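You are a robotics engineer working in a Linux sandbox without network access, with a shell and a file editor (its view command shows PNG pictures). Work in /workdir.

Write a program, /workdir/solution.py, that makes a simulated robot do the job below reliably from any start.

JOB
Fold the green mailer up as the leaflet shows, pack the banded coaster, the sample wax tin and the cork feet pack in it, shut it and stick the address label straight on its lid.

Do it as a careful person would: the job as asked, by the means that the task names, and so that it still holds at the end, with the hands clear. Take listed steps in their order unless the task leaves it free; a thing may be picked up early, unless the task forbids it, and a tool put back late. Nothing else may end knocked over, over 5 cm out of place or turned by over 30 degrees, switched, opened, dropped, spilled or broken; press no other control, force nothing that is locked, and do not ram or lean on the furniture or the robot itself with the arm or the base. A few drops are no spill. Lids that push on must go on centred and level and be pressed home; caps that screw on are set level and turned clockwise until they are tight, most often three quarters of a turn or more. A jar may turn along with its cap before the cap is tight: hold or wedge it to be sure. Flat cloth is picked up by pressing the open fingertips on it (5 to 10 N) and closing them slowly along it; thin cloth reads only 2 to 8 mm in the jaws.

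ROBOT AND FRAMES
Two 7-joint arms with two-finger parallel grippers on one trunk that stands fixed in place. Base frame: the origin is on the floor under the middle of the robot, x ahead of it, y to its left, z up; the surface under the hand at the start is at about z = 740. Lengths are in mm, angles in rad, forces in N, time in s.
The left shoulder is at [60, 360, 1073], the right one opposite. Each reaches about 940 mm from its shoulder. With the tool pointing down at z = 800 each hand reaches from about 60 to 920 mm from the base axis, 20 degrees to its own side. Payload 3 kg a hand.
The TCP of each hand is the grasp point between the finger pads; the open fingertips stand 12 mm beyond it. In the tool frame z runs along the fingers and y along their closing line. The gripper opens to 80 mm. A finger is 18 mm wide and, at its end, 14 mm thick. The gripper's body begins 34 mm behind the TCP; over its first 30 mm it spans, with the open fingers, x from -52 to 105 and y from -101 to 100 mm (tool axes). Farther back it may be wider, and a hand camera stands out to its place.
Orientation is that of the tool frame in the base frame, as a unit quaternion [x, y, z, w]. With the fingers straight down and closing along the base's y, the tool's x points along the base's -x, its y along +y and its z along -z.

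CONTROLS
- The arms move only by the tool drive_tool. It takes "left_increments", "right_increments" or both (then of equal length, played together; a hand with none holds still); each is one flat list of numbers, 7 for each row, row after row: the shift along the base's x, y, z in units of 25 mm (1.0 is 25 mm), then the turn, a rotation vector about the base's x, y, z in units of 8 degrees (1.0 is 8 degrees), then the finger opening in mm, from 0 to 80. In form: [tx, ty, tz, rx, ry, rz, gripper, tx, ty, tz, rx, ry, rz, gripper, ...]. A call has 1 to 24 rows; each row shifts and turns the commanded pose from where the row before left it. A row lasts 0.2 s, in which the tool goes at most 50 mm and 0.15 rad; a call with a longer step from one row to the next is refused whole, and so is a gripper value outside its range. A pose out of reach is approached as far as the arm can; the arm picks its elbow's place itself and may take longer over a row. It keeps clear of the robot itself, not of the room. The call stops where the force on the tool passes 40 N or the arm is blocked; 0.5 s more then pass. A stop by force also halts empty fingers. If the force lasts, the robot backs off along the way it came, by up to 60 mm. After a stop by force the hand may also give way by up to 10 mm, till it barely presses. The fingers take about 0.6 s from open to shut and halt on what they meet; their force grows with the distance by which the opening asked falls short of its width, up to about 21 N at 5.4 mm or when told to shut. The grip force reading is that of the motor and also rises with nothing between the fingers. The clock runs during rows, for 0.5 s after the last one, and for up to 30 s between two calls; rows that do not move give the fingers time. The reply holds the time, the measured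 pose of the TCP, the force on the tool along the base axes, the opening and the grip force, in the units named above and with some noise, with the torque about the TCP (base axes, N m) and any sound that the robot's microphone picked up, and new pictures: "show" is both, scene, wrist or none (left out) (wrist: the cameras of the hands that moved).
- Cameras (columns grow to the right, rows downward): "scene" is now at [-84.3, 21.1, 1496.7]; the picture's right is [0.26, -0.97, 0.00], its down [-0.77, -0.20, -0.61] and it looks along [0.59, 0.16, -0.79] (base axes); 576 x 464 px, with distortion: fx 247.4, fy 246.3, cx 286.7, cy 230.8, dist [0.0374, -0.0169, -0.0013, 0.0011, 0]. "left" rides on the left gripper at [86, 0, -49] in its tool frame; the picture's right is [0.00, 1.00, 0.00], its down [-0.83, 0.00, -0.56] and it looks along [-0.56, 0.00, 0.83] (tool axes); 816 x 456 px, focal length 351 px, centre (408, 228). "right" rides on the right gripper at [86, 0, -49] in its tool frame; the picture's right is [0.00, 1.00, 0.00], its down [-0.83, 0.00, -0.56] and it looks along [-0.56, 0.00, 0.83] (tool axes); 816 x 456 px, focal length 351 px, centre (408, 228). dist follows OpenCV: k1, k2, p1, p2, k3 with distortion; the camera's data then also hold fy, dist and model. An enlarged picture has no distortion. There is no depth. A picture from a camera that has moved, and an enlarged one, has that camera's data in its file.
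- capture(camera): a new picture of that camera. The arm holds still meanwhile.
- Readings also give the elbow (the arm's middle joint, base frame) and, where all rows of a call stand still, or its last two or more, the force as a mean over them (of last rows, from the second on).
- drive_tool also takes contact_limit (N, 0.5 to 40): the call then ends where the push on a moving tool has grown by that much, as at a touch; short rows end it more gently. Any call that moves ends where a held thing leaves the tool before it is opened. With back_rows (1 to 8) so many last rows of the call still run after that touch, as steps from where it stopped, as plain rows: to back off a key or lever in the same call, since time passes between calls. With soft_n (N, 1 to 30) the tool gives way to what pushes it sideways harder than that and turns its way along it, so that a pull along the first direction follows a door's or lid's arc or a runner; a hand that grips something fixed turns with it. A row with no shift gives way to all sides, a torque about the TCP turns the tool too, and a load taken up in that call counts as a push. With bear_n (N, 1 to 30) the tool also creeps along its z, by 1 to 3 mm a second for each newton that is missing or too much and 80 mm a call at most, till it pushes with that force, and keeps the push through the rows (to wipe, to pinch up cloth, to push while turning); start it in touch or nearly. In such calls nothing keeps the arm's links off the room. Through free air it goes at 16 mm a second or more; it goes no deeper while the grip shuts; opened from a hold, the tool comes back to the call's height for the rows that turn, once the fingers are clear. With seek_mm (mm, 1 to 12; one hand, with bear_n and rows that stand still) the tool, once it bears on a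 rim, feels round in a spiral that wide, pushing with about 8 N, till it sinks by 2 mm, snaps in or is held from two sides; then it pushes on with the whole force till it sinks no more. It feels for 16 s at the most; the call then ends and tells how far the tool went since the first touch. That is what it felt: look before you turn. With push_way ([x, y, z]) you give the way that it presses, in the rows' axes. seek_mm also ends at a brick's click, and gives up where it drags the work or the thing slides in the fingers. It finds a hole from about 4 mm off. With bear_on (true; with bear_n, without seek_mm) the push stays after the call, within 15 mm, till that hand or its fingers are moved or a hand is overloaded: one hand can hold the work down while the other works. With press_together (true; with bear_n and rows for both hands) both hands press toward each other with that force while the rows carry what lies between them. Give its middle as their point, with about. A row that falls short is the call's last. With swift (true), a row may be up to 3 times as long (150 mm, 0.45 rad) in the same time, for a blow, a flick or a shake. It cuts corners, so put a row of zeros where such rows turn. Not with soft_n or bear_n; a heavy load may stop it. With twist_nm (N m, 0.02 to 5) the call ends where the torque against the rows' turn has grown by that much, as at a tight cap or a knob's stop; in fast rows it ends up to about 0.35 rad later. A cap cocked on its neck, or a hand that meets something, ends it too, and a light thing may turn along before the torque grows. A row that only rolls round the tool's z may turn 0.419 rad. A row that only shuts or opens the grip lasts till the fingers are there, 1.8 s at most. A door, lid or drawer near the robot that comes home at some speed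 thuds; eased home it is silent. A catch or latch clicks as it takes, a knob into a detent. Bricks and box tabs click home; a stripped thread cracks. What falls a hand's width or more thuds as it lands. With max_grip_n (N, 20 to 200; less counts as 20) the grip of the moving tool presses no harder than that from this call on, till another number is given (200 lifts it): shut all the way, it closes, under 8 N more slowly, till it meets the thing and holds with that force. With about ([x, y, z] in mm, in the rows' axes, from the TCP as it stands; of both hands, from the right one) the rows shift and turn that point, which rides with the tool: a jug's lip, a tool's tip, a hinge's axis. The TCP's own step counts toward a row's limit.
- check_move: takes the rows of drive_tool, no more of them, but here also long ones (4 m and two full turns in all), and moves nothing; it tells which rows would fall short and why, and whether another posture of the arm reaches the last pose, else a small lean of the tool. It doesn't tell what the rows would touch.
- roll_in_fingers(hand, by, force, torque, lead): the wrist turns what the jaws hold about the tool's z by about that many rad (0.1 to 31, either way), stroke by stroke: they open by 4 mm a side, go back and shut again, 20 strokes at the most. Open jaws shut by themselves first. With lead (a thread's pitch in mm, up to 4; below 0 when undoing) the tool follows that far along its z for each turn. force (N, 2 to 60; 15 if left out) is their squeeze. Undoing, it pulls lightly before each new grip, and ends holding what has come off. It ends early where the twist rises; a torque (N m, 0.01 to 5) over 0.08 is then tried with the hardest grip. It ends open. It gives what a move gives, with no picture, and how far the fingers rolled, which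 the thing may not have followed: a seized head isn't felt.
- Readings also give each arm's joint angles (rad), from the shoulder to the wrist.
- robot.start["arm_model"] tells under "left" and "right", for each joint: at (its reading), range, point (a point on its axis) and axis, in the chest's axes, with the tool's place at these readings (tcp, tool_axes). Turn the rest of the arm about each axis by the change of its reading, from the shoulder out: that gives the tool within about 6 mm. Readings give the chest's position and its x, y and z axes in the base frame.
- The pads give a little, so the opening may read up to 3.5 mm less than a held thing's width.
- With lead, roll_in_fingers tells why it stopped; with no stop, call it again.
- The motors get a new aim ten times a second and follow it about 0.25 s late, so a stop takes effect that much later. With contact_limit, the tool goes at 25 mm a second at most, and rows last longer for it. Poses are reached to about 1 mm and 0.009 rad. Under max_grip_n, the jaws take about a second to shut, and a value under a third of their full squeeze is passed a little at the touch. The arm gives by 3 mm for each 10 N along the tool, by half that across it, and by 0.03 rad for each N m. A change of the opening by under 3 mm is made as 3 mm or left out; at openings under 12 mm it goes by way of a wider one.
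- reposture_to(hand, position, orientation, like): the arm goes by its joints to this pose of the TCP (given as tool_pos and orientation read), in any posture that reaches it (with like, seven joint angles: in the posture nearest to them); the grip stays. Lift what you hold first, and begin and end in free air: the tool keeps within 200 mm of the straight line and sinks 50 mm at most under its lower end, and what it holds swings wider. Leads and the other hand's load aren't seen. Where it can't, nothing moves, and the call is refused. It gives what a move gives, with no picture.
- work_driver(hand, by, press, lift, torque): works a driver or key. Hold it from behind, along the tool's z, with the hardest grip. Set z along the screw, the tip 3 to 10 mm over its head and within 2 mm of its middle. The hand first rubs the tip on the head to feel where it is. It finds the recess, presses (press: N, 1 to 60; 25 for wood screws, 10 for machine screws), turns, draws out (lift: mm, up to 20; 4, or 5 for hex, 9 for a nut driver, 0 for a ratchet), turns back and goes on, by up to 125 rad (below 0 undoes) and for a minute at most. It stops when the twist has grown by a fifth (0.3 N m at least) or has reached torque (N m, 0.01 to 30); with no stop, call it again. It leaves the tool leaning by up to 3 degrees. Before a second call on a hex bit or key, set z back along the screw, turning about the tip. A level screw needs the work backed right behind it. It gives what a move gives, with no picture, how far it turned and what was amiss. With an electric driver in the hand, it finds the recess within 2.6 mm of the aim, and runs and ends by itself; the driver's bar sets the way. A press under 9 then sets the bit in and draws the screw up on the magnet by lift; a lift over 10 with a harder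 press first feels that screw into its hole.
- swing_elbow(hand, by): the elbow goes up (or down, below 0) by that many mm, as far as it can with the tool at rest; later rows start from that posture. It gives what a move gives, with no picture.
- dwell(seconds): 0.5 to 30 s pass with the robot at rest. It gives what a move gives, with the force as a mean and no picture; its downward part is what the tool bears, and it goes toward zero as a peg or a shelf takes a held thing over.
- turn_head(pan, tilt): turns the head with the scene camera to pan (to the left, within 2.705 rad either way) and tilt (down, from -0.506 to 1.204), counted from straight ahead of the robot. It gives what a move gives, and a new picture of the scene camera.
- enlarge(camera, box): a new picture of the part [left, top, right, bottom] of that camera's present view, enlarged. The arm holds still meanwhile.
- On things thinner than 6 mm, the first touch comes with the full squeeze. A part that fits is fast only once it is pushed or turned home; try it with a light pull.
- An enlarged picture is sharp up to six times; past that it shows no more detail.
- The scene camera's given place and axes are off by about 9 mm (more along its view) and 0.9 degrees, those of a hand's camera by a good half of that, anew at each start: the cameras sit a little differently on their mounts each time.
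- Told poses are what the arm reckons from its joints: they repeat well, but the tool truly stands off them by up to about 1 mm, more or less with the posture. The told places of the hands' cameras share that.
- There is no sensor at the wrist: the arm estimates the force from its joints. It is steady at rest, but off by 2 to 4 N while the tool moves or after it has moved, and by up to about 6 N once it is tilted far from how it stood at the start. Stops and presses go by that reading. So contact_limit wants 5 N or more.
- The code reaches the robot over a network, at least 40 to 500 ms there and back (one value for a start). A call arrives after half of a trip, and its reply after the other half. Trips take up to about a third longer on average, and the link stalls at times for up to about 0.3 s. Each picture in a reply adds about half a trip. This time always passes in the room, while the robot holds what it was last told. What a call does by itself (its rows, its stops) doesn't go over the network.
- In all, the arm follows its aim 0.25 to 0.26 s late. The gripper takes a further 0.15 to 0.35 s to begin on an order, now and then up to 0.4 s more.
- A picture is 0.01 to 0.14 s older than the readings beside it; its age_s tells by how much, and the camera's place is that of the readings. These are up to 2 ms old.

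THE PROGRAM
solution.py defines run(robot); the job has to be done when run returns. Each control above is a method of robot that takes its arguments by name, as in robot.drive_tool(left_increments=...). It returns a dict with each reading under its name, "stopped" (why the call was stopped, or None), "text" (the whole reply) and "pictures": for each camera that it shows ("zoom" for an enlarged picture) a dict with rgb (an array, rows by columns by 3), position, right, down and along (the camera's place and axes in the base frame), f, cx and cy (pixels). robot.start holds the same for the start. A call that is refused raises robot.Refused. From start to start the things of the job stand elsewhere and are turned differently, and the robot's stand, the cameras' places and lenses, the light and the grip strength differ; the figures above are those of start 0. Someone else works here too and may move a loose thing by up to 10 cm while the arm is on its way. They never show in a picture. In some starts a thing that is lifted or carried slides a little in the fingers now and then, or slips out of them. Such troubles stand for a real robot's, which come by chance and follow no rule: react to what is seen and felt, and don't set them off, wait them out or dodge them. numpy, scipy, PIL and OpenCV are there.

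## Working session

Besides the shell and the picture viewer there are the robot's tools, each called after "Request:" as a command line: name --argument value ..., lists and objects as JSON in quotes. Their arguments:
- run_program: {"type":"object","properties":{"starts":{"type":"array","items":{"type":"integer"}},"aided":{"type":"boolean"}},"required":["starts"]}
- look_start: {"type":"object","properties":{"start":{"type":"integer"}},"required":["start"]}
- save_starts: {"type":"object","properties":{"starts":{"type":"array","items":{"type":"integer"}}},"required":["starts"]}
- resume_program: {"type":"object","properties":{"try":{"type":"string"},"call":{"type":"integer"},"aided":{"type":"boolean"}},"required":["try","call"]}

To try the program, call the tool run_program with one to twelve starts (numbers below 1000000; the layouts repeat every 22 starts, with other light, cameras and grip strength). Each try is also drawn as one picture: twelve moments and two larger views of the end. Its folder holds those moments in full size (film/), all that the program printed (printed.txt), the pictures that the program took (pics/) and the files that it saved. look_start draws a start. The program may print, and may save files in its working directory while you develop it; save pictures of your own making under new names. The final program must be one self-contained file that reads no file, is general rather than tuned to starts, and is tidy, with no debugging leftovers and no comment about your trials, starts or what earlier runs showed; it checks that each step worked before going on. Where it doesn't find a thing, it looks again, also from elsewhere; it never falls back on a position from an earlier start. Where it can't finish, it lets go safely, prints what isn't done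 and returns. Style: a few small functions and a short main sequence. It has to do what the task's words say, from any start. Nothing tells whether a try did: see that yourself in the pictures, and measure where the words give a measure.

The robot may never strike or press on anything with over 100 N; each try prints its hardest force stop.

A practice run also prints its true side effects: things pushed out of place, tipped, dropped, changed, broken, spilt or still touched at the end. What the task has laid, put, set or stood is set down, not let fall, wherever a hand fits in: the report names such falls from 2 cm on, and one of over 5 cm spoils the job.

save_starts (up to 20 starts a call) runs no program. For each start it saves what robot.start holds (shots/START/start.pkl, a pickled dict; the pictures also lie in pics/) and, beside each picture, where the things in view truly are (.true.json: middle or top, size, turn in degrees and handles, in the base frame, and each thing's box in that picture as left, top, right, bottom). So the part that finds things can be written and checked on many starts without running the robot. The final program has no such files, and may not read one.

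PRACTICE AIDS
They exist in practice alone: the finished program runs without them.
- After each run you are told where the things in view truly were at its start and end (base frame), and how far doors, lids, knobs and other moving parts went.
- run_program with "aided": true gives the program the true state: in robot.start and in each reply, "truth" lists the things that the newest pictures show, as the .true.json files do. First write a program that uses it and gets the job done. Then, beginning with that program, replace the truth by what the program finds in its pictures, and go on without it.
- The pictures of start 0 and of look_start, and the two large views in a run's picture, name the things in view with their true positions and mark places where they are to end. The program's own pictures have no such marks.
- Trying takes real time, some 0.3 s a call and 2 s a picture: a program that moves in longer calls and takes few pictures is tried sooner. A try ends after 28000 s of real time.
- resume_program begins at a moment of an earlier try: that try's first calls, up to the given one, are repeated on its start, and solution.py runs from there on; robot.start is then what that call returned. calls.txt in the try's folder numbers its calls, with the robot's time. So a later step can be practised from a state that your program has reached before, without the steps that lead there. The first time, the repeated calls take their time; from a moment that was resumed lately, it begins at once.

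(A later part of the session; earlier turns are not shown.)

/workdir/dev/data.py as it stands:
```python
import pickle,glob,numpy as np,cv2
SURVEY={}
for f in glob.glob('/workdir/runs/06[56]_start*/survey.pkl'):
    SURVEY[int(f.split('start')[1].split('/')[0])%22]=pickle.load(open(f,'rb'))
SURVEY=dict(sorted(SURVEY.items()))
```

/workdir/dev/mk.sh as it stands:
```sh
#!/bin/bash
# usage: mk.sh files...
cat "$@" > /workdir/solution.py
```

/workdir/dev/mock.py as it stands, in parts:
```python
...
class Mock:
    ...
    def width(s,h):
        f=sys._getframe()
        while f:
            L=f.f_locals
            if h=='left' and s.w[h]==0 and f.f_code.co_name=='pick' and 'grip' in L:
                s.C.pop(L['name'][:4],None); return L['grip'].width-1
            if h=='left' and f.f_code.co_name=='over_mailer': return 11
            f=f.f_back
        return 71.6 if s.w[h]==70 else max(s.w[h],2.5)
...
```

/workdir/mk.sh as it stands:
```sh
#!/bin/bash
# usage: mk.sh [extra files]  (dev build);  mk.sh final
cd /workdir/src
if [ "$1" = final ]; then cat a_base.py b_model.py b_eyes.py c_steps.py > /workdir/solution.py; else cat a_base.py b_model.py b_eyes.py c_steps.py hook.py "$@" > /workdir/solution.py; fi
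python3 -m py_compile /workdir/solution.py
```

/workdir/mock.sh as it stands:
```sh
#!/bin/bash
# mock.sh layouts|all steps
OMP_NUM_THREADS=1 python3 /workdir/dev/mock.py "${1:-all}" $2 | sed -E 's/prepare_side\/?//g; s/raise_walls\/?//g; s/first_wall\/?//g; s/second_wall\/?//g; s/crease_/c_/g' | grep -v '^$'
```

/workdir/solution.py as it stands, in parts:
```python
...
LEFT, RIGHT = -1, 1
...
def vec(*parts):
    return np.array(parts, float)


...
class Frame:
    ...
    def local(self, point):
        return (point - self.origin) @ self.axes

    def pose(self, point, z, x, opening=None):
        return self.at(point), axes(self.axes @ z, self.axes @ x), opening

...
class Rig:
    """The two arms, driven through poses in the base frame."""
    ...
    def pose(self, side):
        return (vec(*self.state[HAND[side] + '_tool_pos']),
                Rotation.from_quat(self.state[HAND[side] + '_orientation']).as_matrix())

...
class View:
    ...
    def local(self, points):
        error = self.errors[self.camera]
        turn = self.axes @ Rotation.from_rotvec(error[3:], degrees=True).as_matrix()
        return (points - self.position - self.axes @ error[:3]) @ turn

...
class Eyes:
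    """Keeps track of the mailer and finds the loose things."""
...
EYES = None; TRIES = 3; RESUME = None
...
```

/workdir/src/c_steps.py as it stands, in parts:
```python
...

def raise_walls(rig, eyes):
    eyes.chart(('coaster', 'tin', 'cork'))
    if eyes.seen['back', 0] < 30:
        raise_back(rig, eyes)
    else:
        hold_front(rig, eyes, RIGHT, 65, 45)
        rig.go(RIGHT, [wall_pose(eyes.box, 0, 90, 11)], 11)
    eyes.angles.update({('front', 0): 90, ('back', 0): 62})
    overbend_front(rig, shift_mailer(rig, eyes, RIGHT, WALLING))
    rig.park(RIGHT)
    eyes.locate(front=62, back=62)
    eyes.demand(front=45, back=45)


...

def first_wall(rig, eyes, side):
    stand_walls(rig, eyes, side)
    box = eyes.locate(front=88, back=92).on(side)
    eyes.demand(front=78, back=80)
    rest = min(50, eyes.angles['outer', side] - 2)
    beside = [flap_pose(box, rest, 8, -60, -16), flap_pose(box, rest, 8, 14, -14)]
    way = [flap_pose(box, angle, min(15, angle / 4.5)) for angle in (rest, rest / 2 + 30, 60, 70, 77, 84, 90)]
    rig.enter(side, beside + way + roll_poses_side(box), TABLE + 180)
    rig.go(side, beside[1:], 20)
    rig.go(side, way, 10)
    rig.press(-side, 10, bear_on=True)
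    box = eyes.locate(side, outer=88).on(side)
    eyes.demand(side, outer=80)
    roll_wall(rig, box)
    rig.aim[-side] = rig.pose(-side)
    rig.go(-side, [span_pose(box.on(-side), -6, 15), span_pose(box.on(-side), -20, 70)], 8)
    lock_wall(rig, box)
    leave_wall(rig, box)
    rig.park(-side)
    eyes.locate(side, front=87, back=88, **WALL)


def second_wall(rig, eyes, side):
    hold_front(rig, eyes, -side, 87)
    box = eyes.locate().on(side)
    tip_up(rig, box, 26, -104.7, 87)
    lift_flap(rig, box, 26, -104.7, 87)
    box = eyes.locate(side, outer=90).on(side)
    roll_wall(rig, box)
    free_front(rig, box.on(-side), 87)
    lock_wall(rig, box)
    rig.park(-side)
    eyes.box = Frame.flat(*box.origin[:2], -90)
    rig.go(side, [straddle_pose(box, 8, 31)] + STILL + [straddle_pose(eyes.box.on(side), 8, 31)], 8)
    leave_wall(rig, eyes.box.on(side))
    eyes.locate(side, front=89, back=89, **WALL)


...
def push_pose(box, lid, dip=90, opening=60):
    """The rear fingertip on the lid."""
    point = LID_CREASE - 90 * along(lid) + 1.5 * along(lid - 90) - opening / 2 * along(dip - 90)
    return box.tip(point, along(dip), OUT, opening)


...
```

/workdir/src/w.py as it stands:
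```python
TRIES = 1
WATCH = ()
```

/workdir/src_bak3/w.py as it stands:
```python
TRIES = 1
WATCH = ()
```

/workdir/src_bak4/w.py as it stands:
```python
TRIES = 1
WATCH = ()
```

```bash
cd /workdir; sed -i "s/if h=='left' and f.f_code.co_name=='over_mailer': return 11/if h=='left' and s.w[h]==0 and f.f_code.co_name in ('over_mailer','put_coaster','put_flat'): return 11/" dev/mock.py; time ./mock.sh all | cut -c1-900
```

```text
L0 (419,160,-96) (469,120,-99) coaster t0 p24 r0 (434,160,-99) (479,80,-93) 3.hold_front:2> l:r 286; 3.c_ears:16> r:leaf/body 2; 3.c_ears:17> r:leaf/body 2; 3.free_front:2> l:r 284; 3.:15> l:r 285; 4.stand_walls:10> l:r 293; 6.pack/pick:6> l:r 296; 6.pack/pick:7> l:r 297; 6.pack/pick:13> l:r 297; 6.pack/pick:14> l:r 298; 6.pack/put_coaster:20> l:card/body 4; 8.pack/put_flat:13> l:card/f+ 4; 10.c_lid/hold_front:2> l:r 298; 10.c_lid/c_wing:5> r:leaf/body 8
e "/workdir/dev/mock.py", line 104, in one
    try: exec(compile(src,'solution.py','exec'),ns); ns['run'](m)
                                                     ~~~~~~~~~^^^
  File "solution.py", line 1630, in run
    t = T.get(dict(coaster='coaster stand', tin='sample wax tin', cork='cork feet pack', label='address label')[a[0]]); text = '%s %s %.0f' % (a[0], res.origin[:2], res.yaw)
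                   ^^^^^^^^^^^^^^^^^^^
  File "solution.py", line 1426, in shut
Snag: the lid does not go home
L1 (436,85,-96) (446,35,-96) coaster t0 p24 r0 tin t-30 p12 r0 (391,45,-93) (526,65,-87) 3.c_ears:16> r:leaf/body 8; 3.c_ears:17> r:leaf/body 6; 6.pack/put_coaster:20> l:card/wrist 4, l:card/body 4; 7.pack/pick:4> l:r 294; 7.pack/pick:6> l:r 283; 7.pack/pick:7> l:r 291; 7.pack/pick:13> l:r 289; 7.pack/pick:14> l:r 278; 8.pack/put_flat:13> l:card/f+ 4; 10.c_lid/c_wing:5> r:feed/cam 9
e "/workdir/dev/mock.py", line 104, in one
    try: exec(compile(src,'solution.py','exec'),ns); ns['run'](m)
                                                     ~~~~~~~~~^^^
  File "solution.py", line 1630, in run
    t = T.get(dict(coaster='coaster stand', tin='sample wax tin', cork='cork feet pack', label='address label')[a[0]]); text = '%s %s %.0f' % (a[0], res.origin[:2], res.yaw)
                   ^^^^^^^^^^^^^^^^^^^
  File "solution.py", line 1426, in shut
Snag: the lid does not go home
L2 (446,44,-90) (476,34,-90) (441,54,-90) (496,14,-90) 6.pack/put_coaster:20> l:card/body 4; 8.pack/put_flat:13> l:card/f+ 4
e "/workdir/dev/mock.py", line 104, in one
    try: exec(compile(src,'solution.py','exec'),ns); ns['run'](m)
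                                                     ~~~~~~~~~^^^
  File "solution.py", line 1630, in run
    t = T.get(dict(coaster='coaster stand', tin='sample wax tin', cork='cork feet pack', label='address label')[a[0]]); text = '%s %s %.0f' % (a[0], res.origin[:2], res.yaw)
                   ^^^^^^^^^^^^^^^^^^^
  File "solution.py", line 1426, in shut
Snag: the lid does not go home
L3 (456,-66,-102) (506,-76,-90) (491,-66,-90) (496,-56,-90) 6.pack/put_coaster:20> l:card/body 4; 8.pack/put_flat:13> l:card/f+ 4
e "/workdir/dev/mock.py", line 104, in one
    try: exec(compile(src,'solution.py','exec'),ns); ns['run'](m)
                                                     ~~~~~~~~~^^^
  File "solution.py", line 1630, in run
    t = T.get(dict(coaster='coaster stand', tin='sample wax tin', cork='cork feet pack', label='address label')[a[0]]); text = '%s %s %.0f' % (a[0], res.origin[:2], res.yaw)
                   ^^^^^^^^^^^^^^^^^^^
  File "solution.py", line 1426, in shut
Snag: the lid does not go home
L4 (386,72,-90) (426,2,-90) (391,42,-93) (526,52,-90) 6.pack/pick:4> l:r 289; 6.pack/pick:6> l:r 288; 6.pack/pick:7> l:r 289; 6.pack/pick:13> l:r 289; 6.pack/pick:14> l:r 289; 6.pack/put_coaster:14> l:sink -164; 6.pack/put_coaster:20> l:card/wrist -1; 8.pack/put_flat:13> l:card/f+ 4
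e "/workdir/dev/mock.py", line 104, in one
    try: exec(compile(src,'solution.py','exec'),ns); ns['run'](m)
                                                     ~~~~~~~~~^^^
  File "solution.py", line 1630, in run
    t = T.get(dict(coaster='coaster stand', tin='sample wax tin', cork='cork feet pack', label='address label')[a[0]]); text = '%s %s %.0f' % (a[0], res.origin[:2], res.yaw)
                   ^^^^^^^^^^^^^^^^^^^
  File "solution.py", line 1426, in shut
Snag: the lid does not go home
L5 (414,-27,-102) (464,-57,-87) tin t90 p12 r0 (479,-47,-90) (484,-37,-90) 1.raise_back:8> r:j2 0.00; 1.overbend_front:2> r:j2 0.00; 1.overbend_front:5> r:r 297; 6.pack/put_coaster:20> l:card/body 4; 8.pack/put_flat:13> l:card/f+ 4
e "/workdir/dev/mock.py", line 104, in one
    try: exec(compile(src,'solution.py','exec'),ns); ns['run'](m)
                                                     ~~~~~~~~~^^^
  File "solution.py", line 1630, in run
    t = T.get(dict(coaster='coaster stand', tin='sample wax tin', cork='cork feet pack', label='address label')[a[0]]); text = '%s %s %.0f' % (a[0], res.origin[:2], res.yaw)
                   ^^^^^^^^^^^^^^^^^^^
  File "solution.py", line 1426, in shut
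Snag: the lid does not go home
L6 (426,77,-90) (426,-3,-93) tin t-60 p24 r0 (391,47,-93) (516,47,-90) 3.c_ears:17> r:leaf/body 9; 6.pack/put_coaster:20> l:card/wrist -1; 7.pack/pick:6> l:r 298; 7.pack/pick:13> l:r 299; 7.pack/pick:14> l:r 285; 8.pack/put_flat:13> l:card/f+ 4
e "/workdir/dev/mock.py", line 104, in one
    try: exec(compile(src,'solution.py','exec'),ns); ns['run'](m)
                                                     ~~~~~~~~~^^^
  File "solution.py", line 1630, in run
    t = T.get(dict(coaster='coaster stand', tin='sample wax tin', cork='cork feet pack', label='address label')[a[0]]); text = '%s %s %.0f' % (a[0], res.origin[:2], res.yaw)
                   ^^^^^^^^^^^^^^^^^^^
  File "solution.py", line 1426, in shut
Snag: the lid does not go home
L7 (396,69,-90) (486,69,-90) (471,79,-90) (526,49,-90) 6.pack/put_coaster:20> l:card/body 4; 8.pack/put_flat:13> l:card/f+ 4
e "/workdir/dev/mock.py", line 104, in one
    try: exec(compile(src,'solution.py','exec'),ns); ns['run'](m)
                                                     ~~~~~~~~~^^^
  File "solution.py", line 1630, in run
    t = T.get(dict(coaster='coaster stand', tin='sample wax tin', cork='cork feet pack', label='address label')[a[0]]); text = '%s %s %.0f' % (a[0], res.origin[:2], res.yaw)
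                   ^^^^^^^^^^^^^^^^^^^
  File "solution.py", line 1426, in shut
Snag: the lid does not go home
L8 (496,-11,-93) (496,-31,-90) cork t90 p0 r0 (471,-31,-90) (476,-31,-90) 6.pack/put_coaster:20> l:card/body 4; 8.pack/put_flat:12> l:card/body 4
e "/workdir/dev/mock.py", line 104, in one
    try: exec(compile(src,'solution.py','exec'),ns); ns['run'](m)
                                                     ~~~~~~~~~^^^
  File "solution.py", line 1630, in run
    t = T.get(dict(coaster='coaster stand', tin='sample wax tin', cork='cork feet pack', label='address label')[a[0]]); text = '%s %s %.0f' % (a[0], res.origin[:2], res.yaw)
                   ^^^^^^^^^^^^^^^^^^^
  File "solution.py", line 1426, in shut
Snag: the lid does not go home
L9 (404,66,-90) (454,26,-90) (439,46,-90) (484,-4,-90) 6.pack/pick:4> l:r 298; 6.pack/pick:6> l:r 297; 6.pack/pick:7> l:r 298; 6.pack/pick:13> l:r 297; 6.pack/pick:14> l:r 298; 6.pack/put_coaster:20> l:card/body 4; 8.pack/put_flat:13> l:card/f+ 4
e "/workdir/dev/mock.py", line 104, in one
    try: exec(compile(src,'solution.py','exec'),ns); ns['run'](m)
                                                     ~~~~~~~~~^^^
  File "solution.py", line 1630, in run
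    t = T.get(dict(coaster='coaster stand', tin='sample wax tin', cork='cork feet pack', label='address label')[a[0]]); text = '%s %s %.0f' % (a[0], res.origin[:2], res.yaw)
                   ^^^^^^^^^^^^^^^^^^^
  File "solution.py", line 1426, in shut
Snag: the lid does not go home
L10 (494,-18,-93) (484,-38,-90) (479,-18,-90) (484,-18,-90) 6.pack/put_coaster:20> l:card/body 4; 8.pack/put_flat:13> l:card/f+ 4
e "/workdir/dev/mock.py", line 104, in one
    try: exec(compile(src,'solution.py','exec'),ns); ns['run'](m)
                                                     ~~~~~~~~~^^^
  File "solution.py", line 1630, in run
    t = T.get(dict(coaster='coaster stand', tin='sample wax tin', cork='cork feet pack', label='address label')[a[0]]); text = '%s %s %.0f' % (a[0], res.origin[:2], res.yaw)
                   ^^^^^^^^^^^^^^^^^^^
  File "solution.py", line 1426, in shut
Snag: the lid does not go home
L11 (432,53,-90) (482,-37,-90) cork t0 p12 r0 (477,-37,-90) (482,-37,-90) 6.pack/put_coaster:20> l:card/body 4; 8.pack/put_flat:13> l:card/f+ 3
e "/workdir/dev/mock.py", line 104, in one
    try: exec(compile(src,'solution.py','exec'),ns); ns['run'](m)
                                                     ~~~~~~~~~^^^
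  File "solution.py", line 1630, in run
    t = T.get(dict(coaster='coaster stand', tin='sample wax tin', cork='cork feet pack', label='address label')[a[0]]); text = '%s %s %.0f' % (a[0], res.origin[:2], res.yaw)
                   ^^^^^^^^^^^^^^^^^^^
  File "solution.py", line 1426, in shut
Snag: the lid does not go home
real	2m39.021s
user	4m51.915s
sys	0m6.057s
```

```bash
cd /workdir; cat > src/t.py <<'EOF'
TRIES = 4
_press = Rig.press
def _p(self, side, force, *a, **k):
    _press(self, side, force, *a, **k)
    if sys._getframe(1).f_code.co_name == 'shut': print('GAP %.1f' % (self.pose(RIGHT)[0][2] - push_pose(EYES.box, 0)[0][2]))
Rig.press = _p
_li = Eyes.lies_inside
def _l(e, name):
    n0 = DEV.n; r = _li(e, name)
    print('INSIDE', {k.split()[-2]: e.box.local(vec(*v['centre'])).round().tolist() for k, v in DEV.things.items() if v['t'] > n0 and k in ('banded coaster', 'sample wax tin', 'cork feet pack')})
    return r
Eyes.lies_inside = _l
EOF
./mk.sh w.py t.py; grep -c . solution.py
```

```text
1420
```

Request:
run_program --starts '[134,139,132]' --aided true

```text
start 134: the program ran to its end; ended at 948 s after 499 calls; force stops 0; side effects: none; picture: runs/135_start134/film.png
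truly, at the start (base frame, mm): green mailer middle [491.0, 54.0, 741.0], turned -98.0 degrees; banded coaster middle [526.0, 348.0, 791.0], turned -90.0 degrees; green mailer inside top [495.0, 53.0, 743.0], turned -98.0 degrees; sample wax tin middle [662.0, 256.0, 748.0], turned -100.0 degrees; cork feet pack middle [572.0, 501.0, 748.0], turned 42.0 degrees; address label middle [445.0, -299.0, 815.0], turned -97.0 degrees; green mailer right back ear middle [568.0, -87.0, 741.0], turned to 0.0 degrees (shut 90.0, open 0.0); green mailer right outer wall middle [471.0, -82.0, 741.0], turned to 0.0 degrees (shut 90.0, open 0.0); green mailer right lid wing middle [667.0, -90.0, 741.0], turned to 0.0 degrees (shut 90.0, open 0.0); green mailer right wall top middle [466.0, -118.0, 741.0], turned to 0.0 degrees (shut 90.0, open 0.0); green mailer right inner wall middle [461.0, -154.0, 741.0], turned to 0.0 degrees (shut 90.0, open 0.0); green mailer back wall middle [587.0, 40.0, 741.0], turned to -0.0 degrees (shut 90.0, open 0.0); coaster stand middle [526.0, 348.0, 748.0], turned -113.0 degrees; green mailer left inner wall middle [520.0, 262.0, 741.0], turned to 0.0 degrees (shut 90.0, open 0.0); green mailer left wall top middle [515.0, 226.0, 741.0], turned to 0.0 degrees (shut 90.0, open 0.0); green mailer lid middle [682.0, 26.0, 741.0], turned to -0.0 degrees (shut 90.0, open 0.0)
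truly, at the end (base frame, mm): green mailer middle [494.0, 17.0, 741.0], turned -90.0 degrees; address label middle [494.0, 15.0, 808.0], turned -90.0 degrees; rod pad middle [397.0, 750.0, 759.0], turned -90.0 degrees
truly, parts that move: green mailer right back ear turns from 90 (shut) to 0 (open) degrees: 0 at the start, 0 to 154.2 on the way, 89.6 at the end; green mailer right outer wall turns from 90 (shut) to 0 (open) degrees: 0 at the start, -1.3 to 90.4 on the way, 89.6 at the end; green mailer right lid wing turns from 90 (shut) to 0 (open) degrees: 0 at the start, -1.4 to 151.7 on the way, 89.1 at the end; green mailer right wall top turns from 90 (shut) to 0 (open) degrees: 0 at the start, -0.8 to 89.4 on the way, 85.7 at the end; green mailer right inner wall turns from 90 (shut) to 0 (open) degrees: 0 at the start, -0.5 to 127.8 on the way, 93.7 at the end; green mailer back wall turns from 90 (shut) to 0 (open) degrees: -0 at the start, -0 to 136.1 on the way, 90.6 at the end; green mailer left inner wall turns from 90 (shut) to 0 (open) degrees: 0 at the start, 0 to 107.3 on the way, 90.2 at the end; green mailer left wall top turns from 90 (shut) to 0 (open) degrees: 0 at the start, 0 to 98.7 on the way, 89.2 at the end

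start 139: the program ran to its end; ended at 434 s after 218 calls; force stops 1, the hardest at 40 N; side effects: none; picture: runs/135_start139/film.png
truly, at the start (base frame, mm): green mailer middle [489.0, 59.0, 741.0], turned -64.0 degrees; banded coaster middle [512.0, 380.0, 791.0], turned -90.0 degrees; green mailer inside top [492.0, 61.0, 743.0], turned -64.0 degrees; sample wax tin middle [748.0, 360.0, 748.0], turned -171.0 degrees; cork feet pack middle [472.0, 540.0, 748.0], turned 27.0 degrees; address label middle [499.0, -302.0, 815.0], turned -59.0 degrees; coaster stand middle [512.0, 380.0, 748.0], turned -91.0 degrees; green mailer left inner wall middle [395.0, 247.0, 741.0], turned to 0.0 degrees (shut 90.0, open 0.0); green mailer left back ear middle [517.0, 217.0, 741.0], turned to 0.0 degrees (shut 90.0, open 0.0); green mailer right front ear middle [460.0, -99.0, 741.0], turned to -0.0 degrees (shut 90.0, open 0.0); green mailer left wall top middle [411.0, 214.0, 741.0], turned to 0.0 degrees (shut 90.0, open 0.0); green mailer right outer wall middle [550.0, -64.0, 741.0], turned to 0.0 degrees (shut 90.0, open 0.0); green mailer right wall top middle [566.0, -97.0, 741.0], turned to 0.0 degrees (shut 90.0, open 0.0); green mailer left outer wall middle [428.0, 181.0, 741.0], turned to 0.0 degrees (shut 90.0, open 0.0); green mailer left lid wing middle [611.0, 250.0, 741.0], turned to 0.0 degrees (shut 90.0, open 0.0); green mailer front wall middle [401.0, 15.0, 741.0], turned to 0.0 degrees (shut 90.0, open 0.0)
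truly, at the end (base frame, mm): green mailer middle [448.0, -93.0, 788.0], turned -63.0 degrees; banded coaster middle [512.0, 380.0, 791.0], turned -90.0 degrees; green mailer inside top [451.0, -91.0, 787.0], turned -63.0 degrees; sample wax tin middle [748.0, 360.0, 748.0], turned -171.0 degrees; cork feet pack middle [472.0, 540.0, 748.0], turned 27.0 degrees; address label middle [499.0, -302.0, 815.0], turned -59.0 degrees; rod pad middle [397.0, 800.0, 759.0], turned -90.0 degrees
truly, parts that move: green mailer left inner wall turns from 90 (shut) to 0 (open) degrees: 0 at the start, 0 to 0.2 on the way, 0.2 at the end; green mailer left back ear turns from 90 (shut) to 0 (open) degrees: 0 at the start, 0 to 153.9 on the way, 86.9 at the end; green mailer right front ear turns from 90 (shut) to 0 (open) degrees: -0 at the start, -0 to 148.3 on the way, 84.3 at the end; green mailer left wall top turns from 90 (shut) to 0 (open) degrees: 0 at the start, 0 to 0.9 on the way, 0.9 at the end; green mailer right outer wall turns from 90 (shut) to 0 (open) degrees: 0 at the start, -2.2 to 90.4 on the way, 51.7 at the end; green mailer right wall top turns from 90 (shut) to 0 (open) degrees: 0 at the start, 0 to 60.4 on the way, 31.2 at the end; green mailer left outer wall turns from 90 (shut) to 0 (open) degrees: 0 at the start, 0 to 21.7 on the way, 8.8 at the end; green mailer left lid wing turns from 90 (shut) to 0 (open) degrees: 0 at the start, -0.8 to 0.5 on the way, -0.8 at the end

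start 132: the program ran to its end; ended at 595 s after 294 calls; force stops 1, the hardest at 40 N; side effects: none; picture: runs/135_start132/film.png
truly, at the start (base frame, mm): green mailer middle [469.0, 180.0, 741.0], turned -64.0 degrees; banded coaster middle [320.0, 432.0, 791.0], turned -90.0 degrees; green mailer inside top [472.0, 182.0, 743.0], turned -64.0 degrees; sample wax tin middle [639.0, 539.0, 748.0], turned -21.0 degrees; cork feet pack middle [426.0, 490.0, 748.0], turned -139.0 degrees; address label middle [408.0, -210.0, 815.0], turned -100.0 degrees; coaster stand middle [320.0, 432.0, 748.0], turned -54.0 degrees; green mailer right front ear middle [440.0, 22.0, 741.0], turned to -0.0 degrees (shut 90.0, open 0.0); green mailer right outer wall middle [530.0, 57.0, 741.0], turned to 0.0 degrees (shut 90.0, open 0.0); green mailer right wall top middle [546.0, 24.0, 741.0], turned to 0.0 degrees (shut 90.0, open 0.0); green mailer right inner wall middle [562.0, -8.0, 741.0], turned to 0.0 degrees (shut 90.0, open 0.0); green mailer left inner wall middle [376.0, 368.0, 741.0], turned to 0.0 degrees (shut 90.0, open 0.0); green mailer front wall middle [382.0, 137.0, 741.0], turned to 0.0 degrees (shut 90.0, open 0.0); green mailer right back ear middle [612.0, 107.0, 741.0], turned to 0.0 degrees (shut 90.0, open 0.0); green mailer left wall top middle [392.0, 336.0, 741.0], turned to 0.0 degrees (shut 90.0, open 0.0); green mailer left back ear middle [498.0, 338.0, 741.0], turned to 0.0 degrees (shut 90.0, open 0.0)
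truly, at the end (base frame, mm): green mailer middle [492.0, 115.0, 741.0], turned -103.0 degrees; banded coaster middle [320.0, 432.0, 791.0], turned -90.0 degrees; green mailer inside top [496.0, 114.0, 743.0], turned -103.0 degrees; sample wax tin middle [639.0, 539.0, 748.0], turned -21.0 degrees; cork feet pack middle [426.0, 490.0, 748.0], turned -139.0 degrees; address label middle [408.0, -210.0, 815.0], turned -100.0 degrees; coaster stand middle [320.0, 432.0, 748.0], turned -54.0 degrees
truly, parts that move: green mailer right front ear turns from 90 (shut) to 0 (open) degrees: -0 at the start, -0 to 150.4 on the way, 89.6 at the end; green mailer right outer wall turns from 90 (shut) to 0 (open) degrees: 0 at the start, -0.7 to 90.4 on the way, 89.6 at the end; green mailer right wall top turns from 90 (shut) to 0 (open) degrees: 0 at the start, 0 to 86.9 on the way, 86.1 at the end; green mailer right inner wall turns from 90 (shut) to 0 (open) degrees: 0 at the start, 0 to 130.8 on the way, 93.3 at the end; green mailer left inner wall turns from 90 (shut) to 0 (open) degrees: 0 at the start, -0.1 to 0 on the way, -0.1 at the end; green mailer front wall turns from 90 (shut) to 0 (open) degrees: 0 at the start, -24.1 to 116.5 on the way, 89 at the end; green mailer right back ear turns from 90 (shut) to 0 (open) degrees: 0 at the start, 0 to 154.6 on the way, 89.6 at the end; green mailer left wall top turns from 90 (shut) to 0 (open) degrees: 0 at the start, -0.1 to 0.1 on the way, -0.1 at the end
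```

```bash
cd /workdir; for s in 139 132; do echo == $s; grep -v '^~' runs/135_start$s/log.txt | cut -f1 | sed -E 's/prepare_side/prep/g; s/raise_walls/rw/g; s/first_wall/w1/g; s/second_wall/w2/g; s/crease_/c_/g' | cut -c1-220; done
```

```text
== 139
STEP 0 call 6 t=14 survey 
@31 survey locate at [489.24, 55.54, -63.79] err [ 3.2 -1.3  0.2] mis 0  
STEP 1 call 32 t=55 rw 
@33 rw find coaster [509.5 379.7] -90 score [0.59]
@34 rw find tin [748.5 360.3] -90 err [0.5 0.3] -9.0 score [0.54]
@35 rw find cork [471.7 540.8] -62 err [-0.3  0.8] 1.0 score [0.69]
@40 rw/raise_back locate at [487.65, 58.75, -63.54] err [-0.6 -1.   0. ] mis 0  
@95 rw locate at [495.4, 67.37, -90.51] err [-0.4 -0.6  0.5] mis 0 FW=57 BW=64  
STEP 2 call 96 t=179 prep 
@98 prep/hold_front locate at [495.29, 67.39, -90.45] err [-0.1 -0.6  0.3] mis 0 FW67(61) BW64  
@102 prep locate at [497.46, 66.59, -90.38] err [-0.   0.5  0.1] mis 0 FW77 BW64  
@122 prep locate at [502.37, 65.37, -89.81] err [0.6 0.4 0.2] mis 0 FW=65 BW=63  
STEP 3 call 123 t=241 prep 
@125 prep/hold_front locate at [502.61, 65.72, -89.97] err [0.2 0.6 0. ] mis 0 FW67 BW63  
@129 prep locate at [502.76, 66.74, -89.84] err [0.3 0.8 0.2] mis 0 FW77 BW63  
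@162 prep locate at [507.07, 69.3, -90.26] err [-1.3 -0.9 -0.3] mis 6 FW=65 BW=64 LOW=8 ROW=47 RWT=-5  
STEP 4 call 163 t=323 w1 
@165 w1/stand_walls locate at [507.14, 68.74, -90.1] err [-0.7 -0.9 -0.1] mis 0 FW67 BW64 LOW=8 RFE85 ROW44  
@173 w1/stand_walls locate at [511.47, 71.38, -91.75] err [-0.1  0.5 -0.2] mis 0 FW67 BW92 LOW=8 RFE85 ROW39  
@181 w1 locate at [510.92, 72.16, -91.73] err [-0.8 -1.  -0.1] mis 2118 FW88 BW=89 LOW8 ROW=39  
@190 w1 locate at [512.45, 72.01, -91.75] err [-0.8 -0.8  0.1] mis 89 FW86 BW=84 LFE87 LOW8 ROW86(95) RWT5(-0) RIW5(-0)  
#199 NOTE w1/lock_wall:7 ['stopped in row 3 (right hand): the force on the tool passed its limit at 40 N (the readings are from after the stop); the commanded pose is now the measured one']
#199 w1/lock_wall:7 | BW=83 FW=83 LBE=87 LFE=87 LOW=8 RBE=90 RFE=90 RIW=120 ROW=90 RWT=60 | [516, 74, 742] -92.0 0 L [0 0 0] 80.1 R [-1  1  1] 9.0 
SNAG 202 a move was stopped: stopped in row 3 (right hand): the force on the tool passed its limit at 40 N (the readings are from after the stop); the commanded pose is now the measured one | BW=83 FW=83 LBE=87 LFE=87 LO
Trouble: a move was stopped: stopped in row 3 (right hand): the force on the tool passed its limit at 40 N (the readings are from after the stop); the commanded pose is now the measured one
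#209 NOTE let_go:13 ['stopped (right hand): the held thing left the tool; the commanded pose is now the measured one']
Trouble: a move was stopped: stopped (right hand): the held thing left the tool; the commanded pose is now the measured one
@212  locate at [490.28, -6.89, -104.86] mis 19956 B=34 FW=136 BW=100 L=5 LFE=75 LBE=95 LOW=-40 LLW=-48 RFE=39 ROW=53 RWT=-48 RIW=-18 RLW=-6  
Trouble: the mailer does not look as it should
@215  locate at [494.01, -17.38, -81.41] mis 24894 B=42 FW=47 BW=102 TF=-6 LFE=69 LOW=-40 LWT=-6 LLW=48 RFE=39 RBE=53 ROW=83 RLW=-18  
Trouble: the mailer does not look as it should
Not done: roll the right wall over; roll the left wall over; pack the coaster; pack the tin; pack the cork feet; fold the left wing in; fold the right wing and the tuck flap in; shut the lid; stick the label on; press th
END t=434 calls=218
== 132
STEP 0 call 6 t=15 survey 
@31 survey locate at [469.49, 195.57, -63.77] err [-13.8   7.3   0.2] mis 0  
STEP 1 call 32 t=58 rw 
@33 rw find coaster [323.2 432. ] -56 err [3.2 0. ] -2.5 score [0.79]
@34 rw find tin [639.  538.5] -90 err [ 0.  -0.5] 21.0 score [0.6]
@35 rw find cork [426.4 488.7] -49 err [ 0.4 -1.3] 0.0 score [0.76]
@40 rw/raise_back locate at [467.99, 179.17, -63.73] err [ 0.4 -1.2  0. ] mis 0  
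@95 rw locate at [463.93, 119.28, -99.18] err [ 0.7  0.  -0.2] mis 0 FW=60 BW=65  
STEP 2 call 96 t=185 prep 
@98 prep/hold_front locate at [463.98, 119.51, -99.12] err [ 0.5  0.  -0.2] mis 9 FW65 BW65  
@102 prep locate at [465.68, 117.63, -99.29] err [ 0.4 -0.3 -0.3] mis 0 FW77 BW65  
@122 prep locate at [470.94, 115.8, -98.92] err [ 0.2 -0.   0.1] mis 0 FW=60 BW=64  
STEP 3 call 123 t=250 prep 
@125 prep/hold_front locate at [470.82, 116.21, -99.06] err [-0.2 -0.2 -0.1] mis 0 FW65 BW63 LFE86  
#129 NOTE prep/hold_front:5 ['stopped in row 1 (left hand): the force on the tool passed its limit at 40 N (the readings are from after the stop); the commanded pose is now the measured one']
#129 prep/hold_front:5 | BW=63 FW=78 LBE=89 LFE=86 | [472, 117, 741] -99.0 0 L [ 1 -2  2] 2.6 R [-1  0  2] 36.3 
SNAG 132 a move was stopped: stopped in row 1 (left hand): the force on the tool passed its limit at 40 N (the readings are from after the stop); the commanded pose is now the measured one | BW=63 FW=78 LBE=89 LFE=86 | [
Trouble: a move was stopped: stopped in row 1 (left hand): the force on the tool passed its limit at 40 N (the readings are from after the stop); the commanded pose is now the measured one
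@137  locate at [473.44, 116.06, -99.26] err [-0.1  0.4 -0.3] mis 0 FW=59 BW=64  
@140 prep/hold_front locate at [473.51, 116.52, -99.39] err [-0.1  0.1 -0.1] mis 0 FW65 BW64 LFE86  
@144 prep locate at [474.43, 116.84, -99.3] err [ 0.6 -0.5  0.2] mis 0 FW77 BW64 LFE86  
@177 prep locate at [479.07, 117.92, -99.67] err [ 0.2 -0.9 -0.7] mis 0 FW=58 BW=62 LOW=9 LWT=-4 ROW=43 RIW=5  
STEP 4 call 178 t=352 w1 
@180 w1/stand_walls locate at [480.06, 117.74, -99.7] err [-0.   0.1 -0.2] mis 0 FW65(57) BW62 LOW=8 RFE87 ROW45 RWT1(5)  
@188 w1/stand_walls locate at [483.23, 119.09, -101.23] err [-0.2 -0.2 -0.4] mis 136 FW65(59) BW92 LFE85 LOW=7 RFE87 ROW38(42)  
@196 w1 locate at [485.09, 118.19, -101.09] err [ 0.5 -0.5 -0.2] mis 2308 FW87 BW=90 LFE85 LOW8 ROW=38  
@205 w1 locate at [486.12, 116.73, -101.21] err [ 1.2 -0.8 -0.3] mis 13 FW86 BW=85 LFE85 LOW8 RFE89(86) ROW86 RWT5(-0) RIW5(-0)  
#211 NOTE w1:15 ['stopped in row 1 (right hand): the held thing left the tool; the commanded pose is now the measured one']
#211 w1:15 | BW=91 FW=85 LBE=87 LFE=85 LOW=8 RBE=90 RFE=90 RIW=130 ROW=90 RWT=34 | [489, 115, 741] -101.0 0 L [ 1  0 -1] 80.1 R [-1  0  2] 19.8 
#222 NOTE w1/lock_wall:8 ['heard: click, click']
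@228 w1 locate at [490.85, 114.67, -102.11] err [ 0.4 -0.1 -0.1] mis 0 FW=87 BW=87 LOW=7  
STEP 5 call 229 t=461 w2 
@231 w2/hold_front locate at [491.35, 114.86, -102.41] err [ 0.1  0.1 -0.6] mis 1 FW87 BW88 LOW=7 RWT87(90)  
@235 w2 locate at [489.46, 114.78, -102.51] err [ 0.2 -1.2 -0.3] mis 0 FW87 BW88 LFE85 LBE87 LOW=7 RWT87(90)  
@249 w2 locate at [491.9, 116.02, -102.97] err [-0.  -0.2 -0.2] mis 7 FW87(63) BW=87 LFE85(51) LBE87 LOW6 RWT86(90)  
SNAG 270 the tabs did not click home | BW=90 FW=89 LBE=88 LFE=86 LOW=6 RFE=90 RIW=93 ROW=90 RWT=86 | [492, 115, 741] -103.0 0 L [-1  1  5] 13.4 R [-1  0  1] 36.3
Trouble: the tabs did not click home
@277  locate at [490.18, 114.8, -102.79] err [ 0.6 -1.7  0.2] mis 2827 FW=63 BW=88 LFE=51 LOW=43 LWT=-47 RLW=6  
Trouble: the mailer does not look as it should
@280  locate at [490.25, 114.72, -102.81] err [ 0.7 -1.6  0.2] mis 2528 FW=63 BW=88 LFE=51 LOW=42 LWT=-48 LIW=-6 RLW=6  
Trouble: the mailer does not look as it should
@283  locate at [490.24, 114.76, -102.85] err [ 0.6 -1.7  0.2] mis 2486 FW=63 BW=88 LFE=51 LOW=42 LWT=-48 LIW=-6 RLW=6  
@286 w2/hold_front locate at [489.96, 114.77, -102.84] err [ 0.3 -1.8  0. ] mis 2710 FW89(63) BW90 LFE86(51) LOW=43 LWT=-47 RWT86(90) RIW93(90)  
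SNAG 289 the mailer does not look as it should | BW=90 FW=89 RBE=90 RFE=90 RIW=93 ROW=90 RWT=86 | [492, 115, 741] -103.0 0 L [ 1  0 -1] 27.5 R [ 0 -1  2] 50.4
Trouble: the mailer does not look as it should
Not done: roll the left wall over; pack the coaster; pack the tin; pack the cork feet; fold the left wing in; fold the right wing and the tuck flap in; shut the lid; stick the label on; press the label down
END t=594 calls=294
```

```bash
cd /workdir; grep -v '^~' runs/135_start134/log.txt | cut -f1 | sed -E 's/prepare_side/prep/g; s/raise_walls/rw/g; s/first_wall/w1/g; s/second_wall/w2/g; s/crease_/c_/g' | cut -c1-200 | sed -n '/STEP 6/,$p'; ls runs/135_start139 runs/135_start132
```

```text
STEP 6 call 301 t=591 pack 
@301 pack/pick find coaster [526.  347.5] -114 err [-0.  -0.5] -1.0 score [0.54, 0.52, 0.39, 0.86]
GRIP coaster (0, 12, 48, 0) z [   0.    0. -100.] x [-91.  41.   0.] crowd 0
@310 pack/pick refine coaster [526.9 347.8] -113 err [ 0.9 -0.2] -0.5 score [0.92]
@319 pack/put_coaster locate at [488.96, 34.64, -90.47] err [ 0.2 -0.4 -0.2] mis 0 FW89 BW89  
@328 pack/is_packed locate at [489.52, 34.6, -90.48] err [ 0.1  0.5 -0. ] mis 0 FW89 BW89  
@330 pack/is_packed lies_inside lying coaster True score [0.86]
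INSIDE {'banded': [31.0, 3.0, 9.0], 'wax': [-223.0, 171.0, 8.0], 'feet': [-467.0, 79.0, 8.0]}
STEP 7 call 333 t=646 pack 
@333 pack/pick find tin [663. 255.] -90 err [ 1. -1.] 10.0 score [0.62]
GRIP tin (-60, 44, 62, 0) z [   0.    0. -100.] x [-50.  87.   0.] crowd 0
@336 pack/pick refine tin [662.  256.2] -90 err [0.  0.2] 10.0 score [0.78]
@345 pack/put_flat locate at [489.59, 34.63, -90.44] err [ 0.2  0.5 -0.2] mis 0 FW89 BW89  
@352 pack/is_packed locate at [489.47, 34.67, -90.49] err [-0.   0.5 -0. ] mis 0 FW89 BW89  
@354 pack/is_packed lies_inside tin True score [0.18, 0.42]
INSIDE {'banded': [31.0, 3.0, 9.0], 'wax': [24.0, 9.0, 23.0], 'feet': [-467.0, 79.0, 8.0]}
STEP 8 call 357 t=684 pack 
@357 pack/pick find cork [573.9 500.2] -48 err [ 1.9 -0.8] 0.0 score [0.78]
GRIP cork (0, 36, 56, 0) z [   0.    0. -100.] x [-74. -67.   0.] crowd 0
@360 pack/pick refine cork [572.1 500.6] -47 err [ 0.1 -0.4] 0.5 score [0.79]
@369 pack/put_flat locate at [489.38, 34.68, -90.5] err [ 0.   0.4 -0. ] mis 0 FW89 BW89  
@376 pack/is_packed locate at [489.2, 36.64, -90.53] err [ 0.   0.2 -0. ] mis 0 FW89 BW89  
@378 pack/is_packed lies_inside cork True score [0.69]
INSIDE {'banded': [32.0, 3.0, 9.0], 'wax': [25.0, 9.0, 23.0], 'feet': [-57.0, 0.0, 11.0]}
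STEP 9 call 381 t=721 c_lid 
@384 c_lid/hold_front locate at [488.3, 36.18, -90.83] err [ 0.6 -0.7 -0.3] mis 0 FW89 BW89  
@388 c_lid locate at [490.08, 36.54, -90.7] err [ 0.5  0.2 -0.4] mis 0 FW90 BW89  
@391 c_lid locate at [442.58, 55.96, -90.32] err [ 0.8 -0.4 -0.3] mis 0 FW90 BW89  
@405 c_lid locate at [442.98, 56.09, -90.13] err [-0.1 -0.  -0.1] mis 0 FW=87 BW=89 LLW=90  
STEP 10 call 406 t=765 c_lid 
@408 c_lid/hold_front locate at [445.07, 55.56, -89.78] err [0.6 2.1 0.2] mis 0 FW90 BW90 LLW90 RWT87(90)  
@412 c_lid locate at [442.82, 56.01, -90.03] err [ 0.2 -0.2 -0. ] mis 0 FW90(87) BW90 LLW90 RWT87(90)  
@435 c_lid locate at [498.11, 16.33, -90.28] err [ 0.7  0.1 -0.3] mis 0 FW=87 BW=89 TF=55 LLW=90 RLW=88  
STEP 11 call 436 t=825 shut 
@438 shut/swing_lid locate at [498.06, 16.34, -90.33] err [ 0.4  0.  -0.4] mis 0 FW=87 BW90 TF55 LLW90 RWT86(90) RIW93(90) RLW89  
GAP -4.4
@448 shut locate at [495.57, 16.07, -89.97] err [-0.1 -0.4  0. ] mis 0 FW=87 BW=89 L=91 TF=89 LLW=90 RLW=88  
STEP 12 call 449 t=854 stick_label 
@449 stick_label locate at [495.61, 16.03, -89.97] err [-0.  -0.4  0. ] mis 0 FW=87 BW=89 L=91 TF=89 LLW=90 RLW=88  
@449 stick_label label_on_lid None score [0.01]
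@451 stick_label/take_label find label [ 444.8 -298.4] -97 err [-0.2  0.6] 0.0 score [0.93]
@461 stick_label/over_mailer locate at [494.02, 15.99, -89.9] err [-0.  -2.   0.1] mis 0 FW89 BW91 L91 TF89 LLW90 RWT86(90) RIW94(90) RLW89  
@473 stick_label locate at [493.9, 16.23, -89.85] err [-0.2 -0.1  0.2] mis 0 FW=87 BW=89 L=91 TF=89 LLW=90 RLW=88  
@473 stick_label label_on_lid [ 1.5 -0.8  0.5] score [0.85]
STEP 13 call 475 t=908 smooth_label 
@497 smooth_label locate at [494.17, 16.63, -89.84] err [0.4 0.2 0.2] mis 0 FW=87 BW=89 L=91 TF=89 LLW=90 RLW=88  
@497 smooth_label label_on_lid [ 1.5 -1.  -0.5] score [0.85]
END t=948 calls=499
runs/135_start132:
calls.txt
film
film.png
log.txt
pics
printed.txt
solution.py
views.pkl
z01.png
z02.png
z03.png
z04.png
z05.png

runs/135_start139:
calls.txt
film
film.png
log.txt
pics
printed.txt
solution.py
views.pkl
z01.png
z02.png
```

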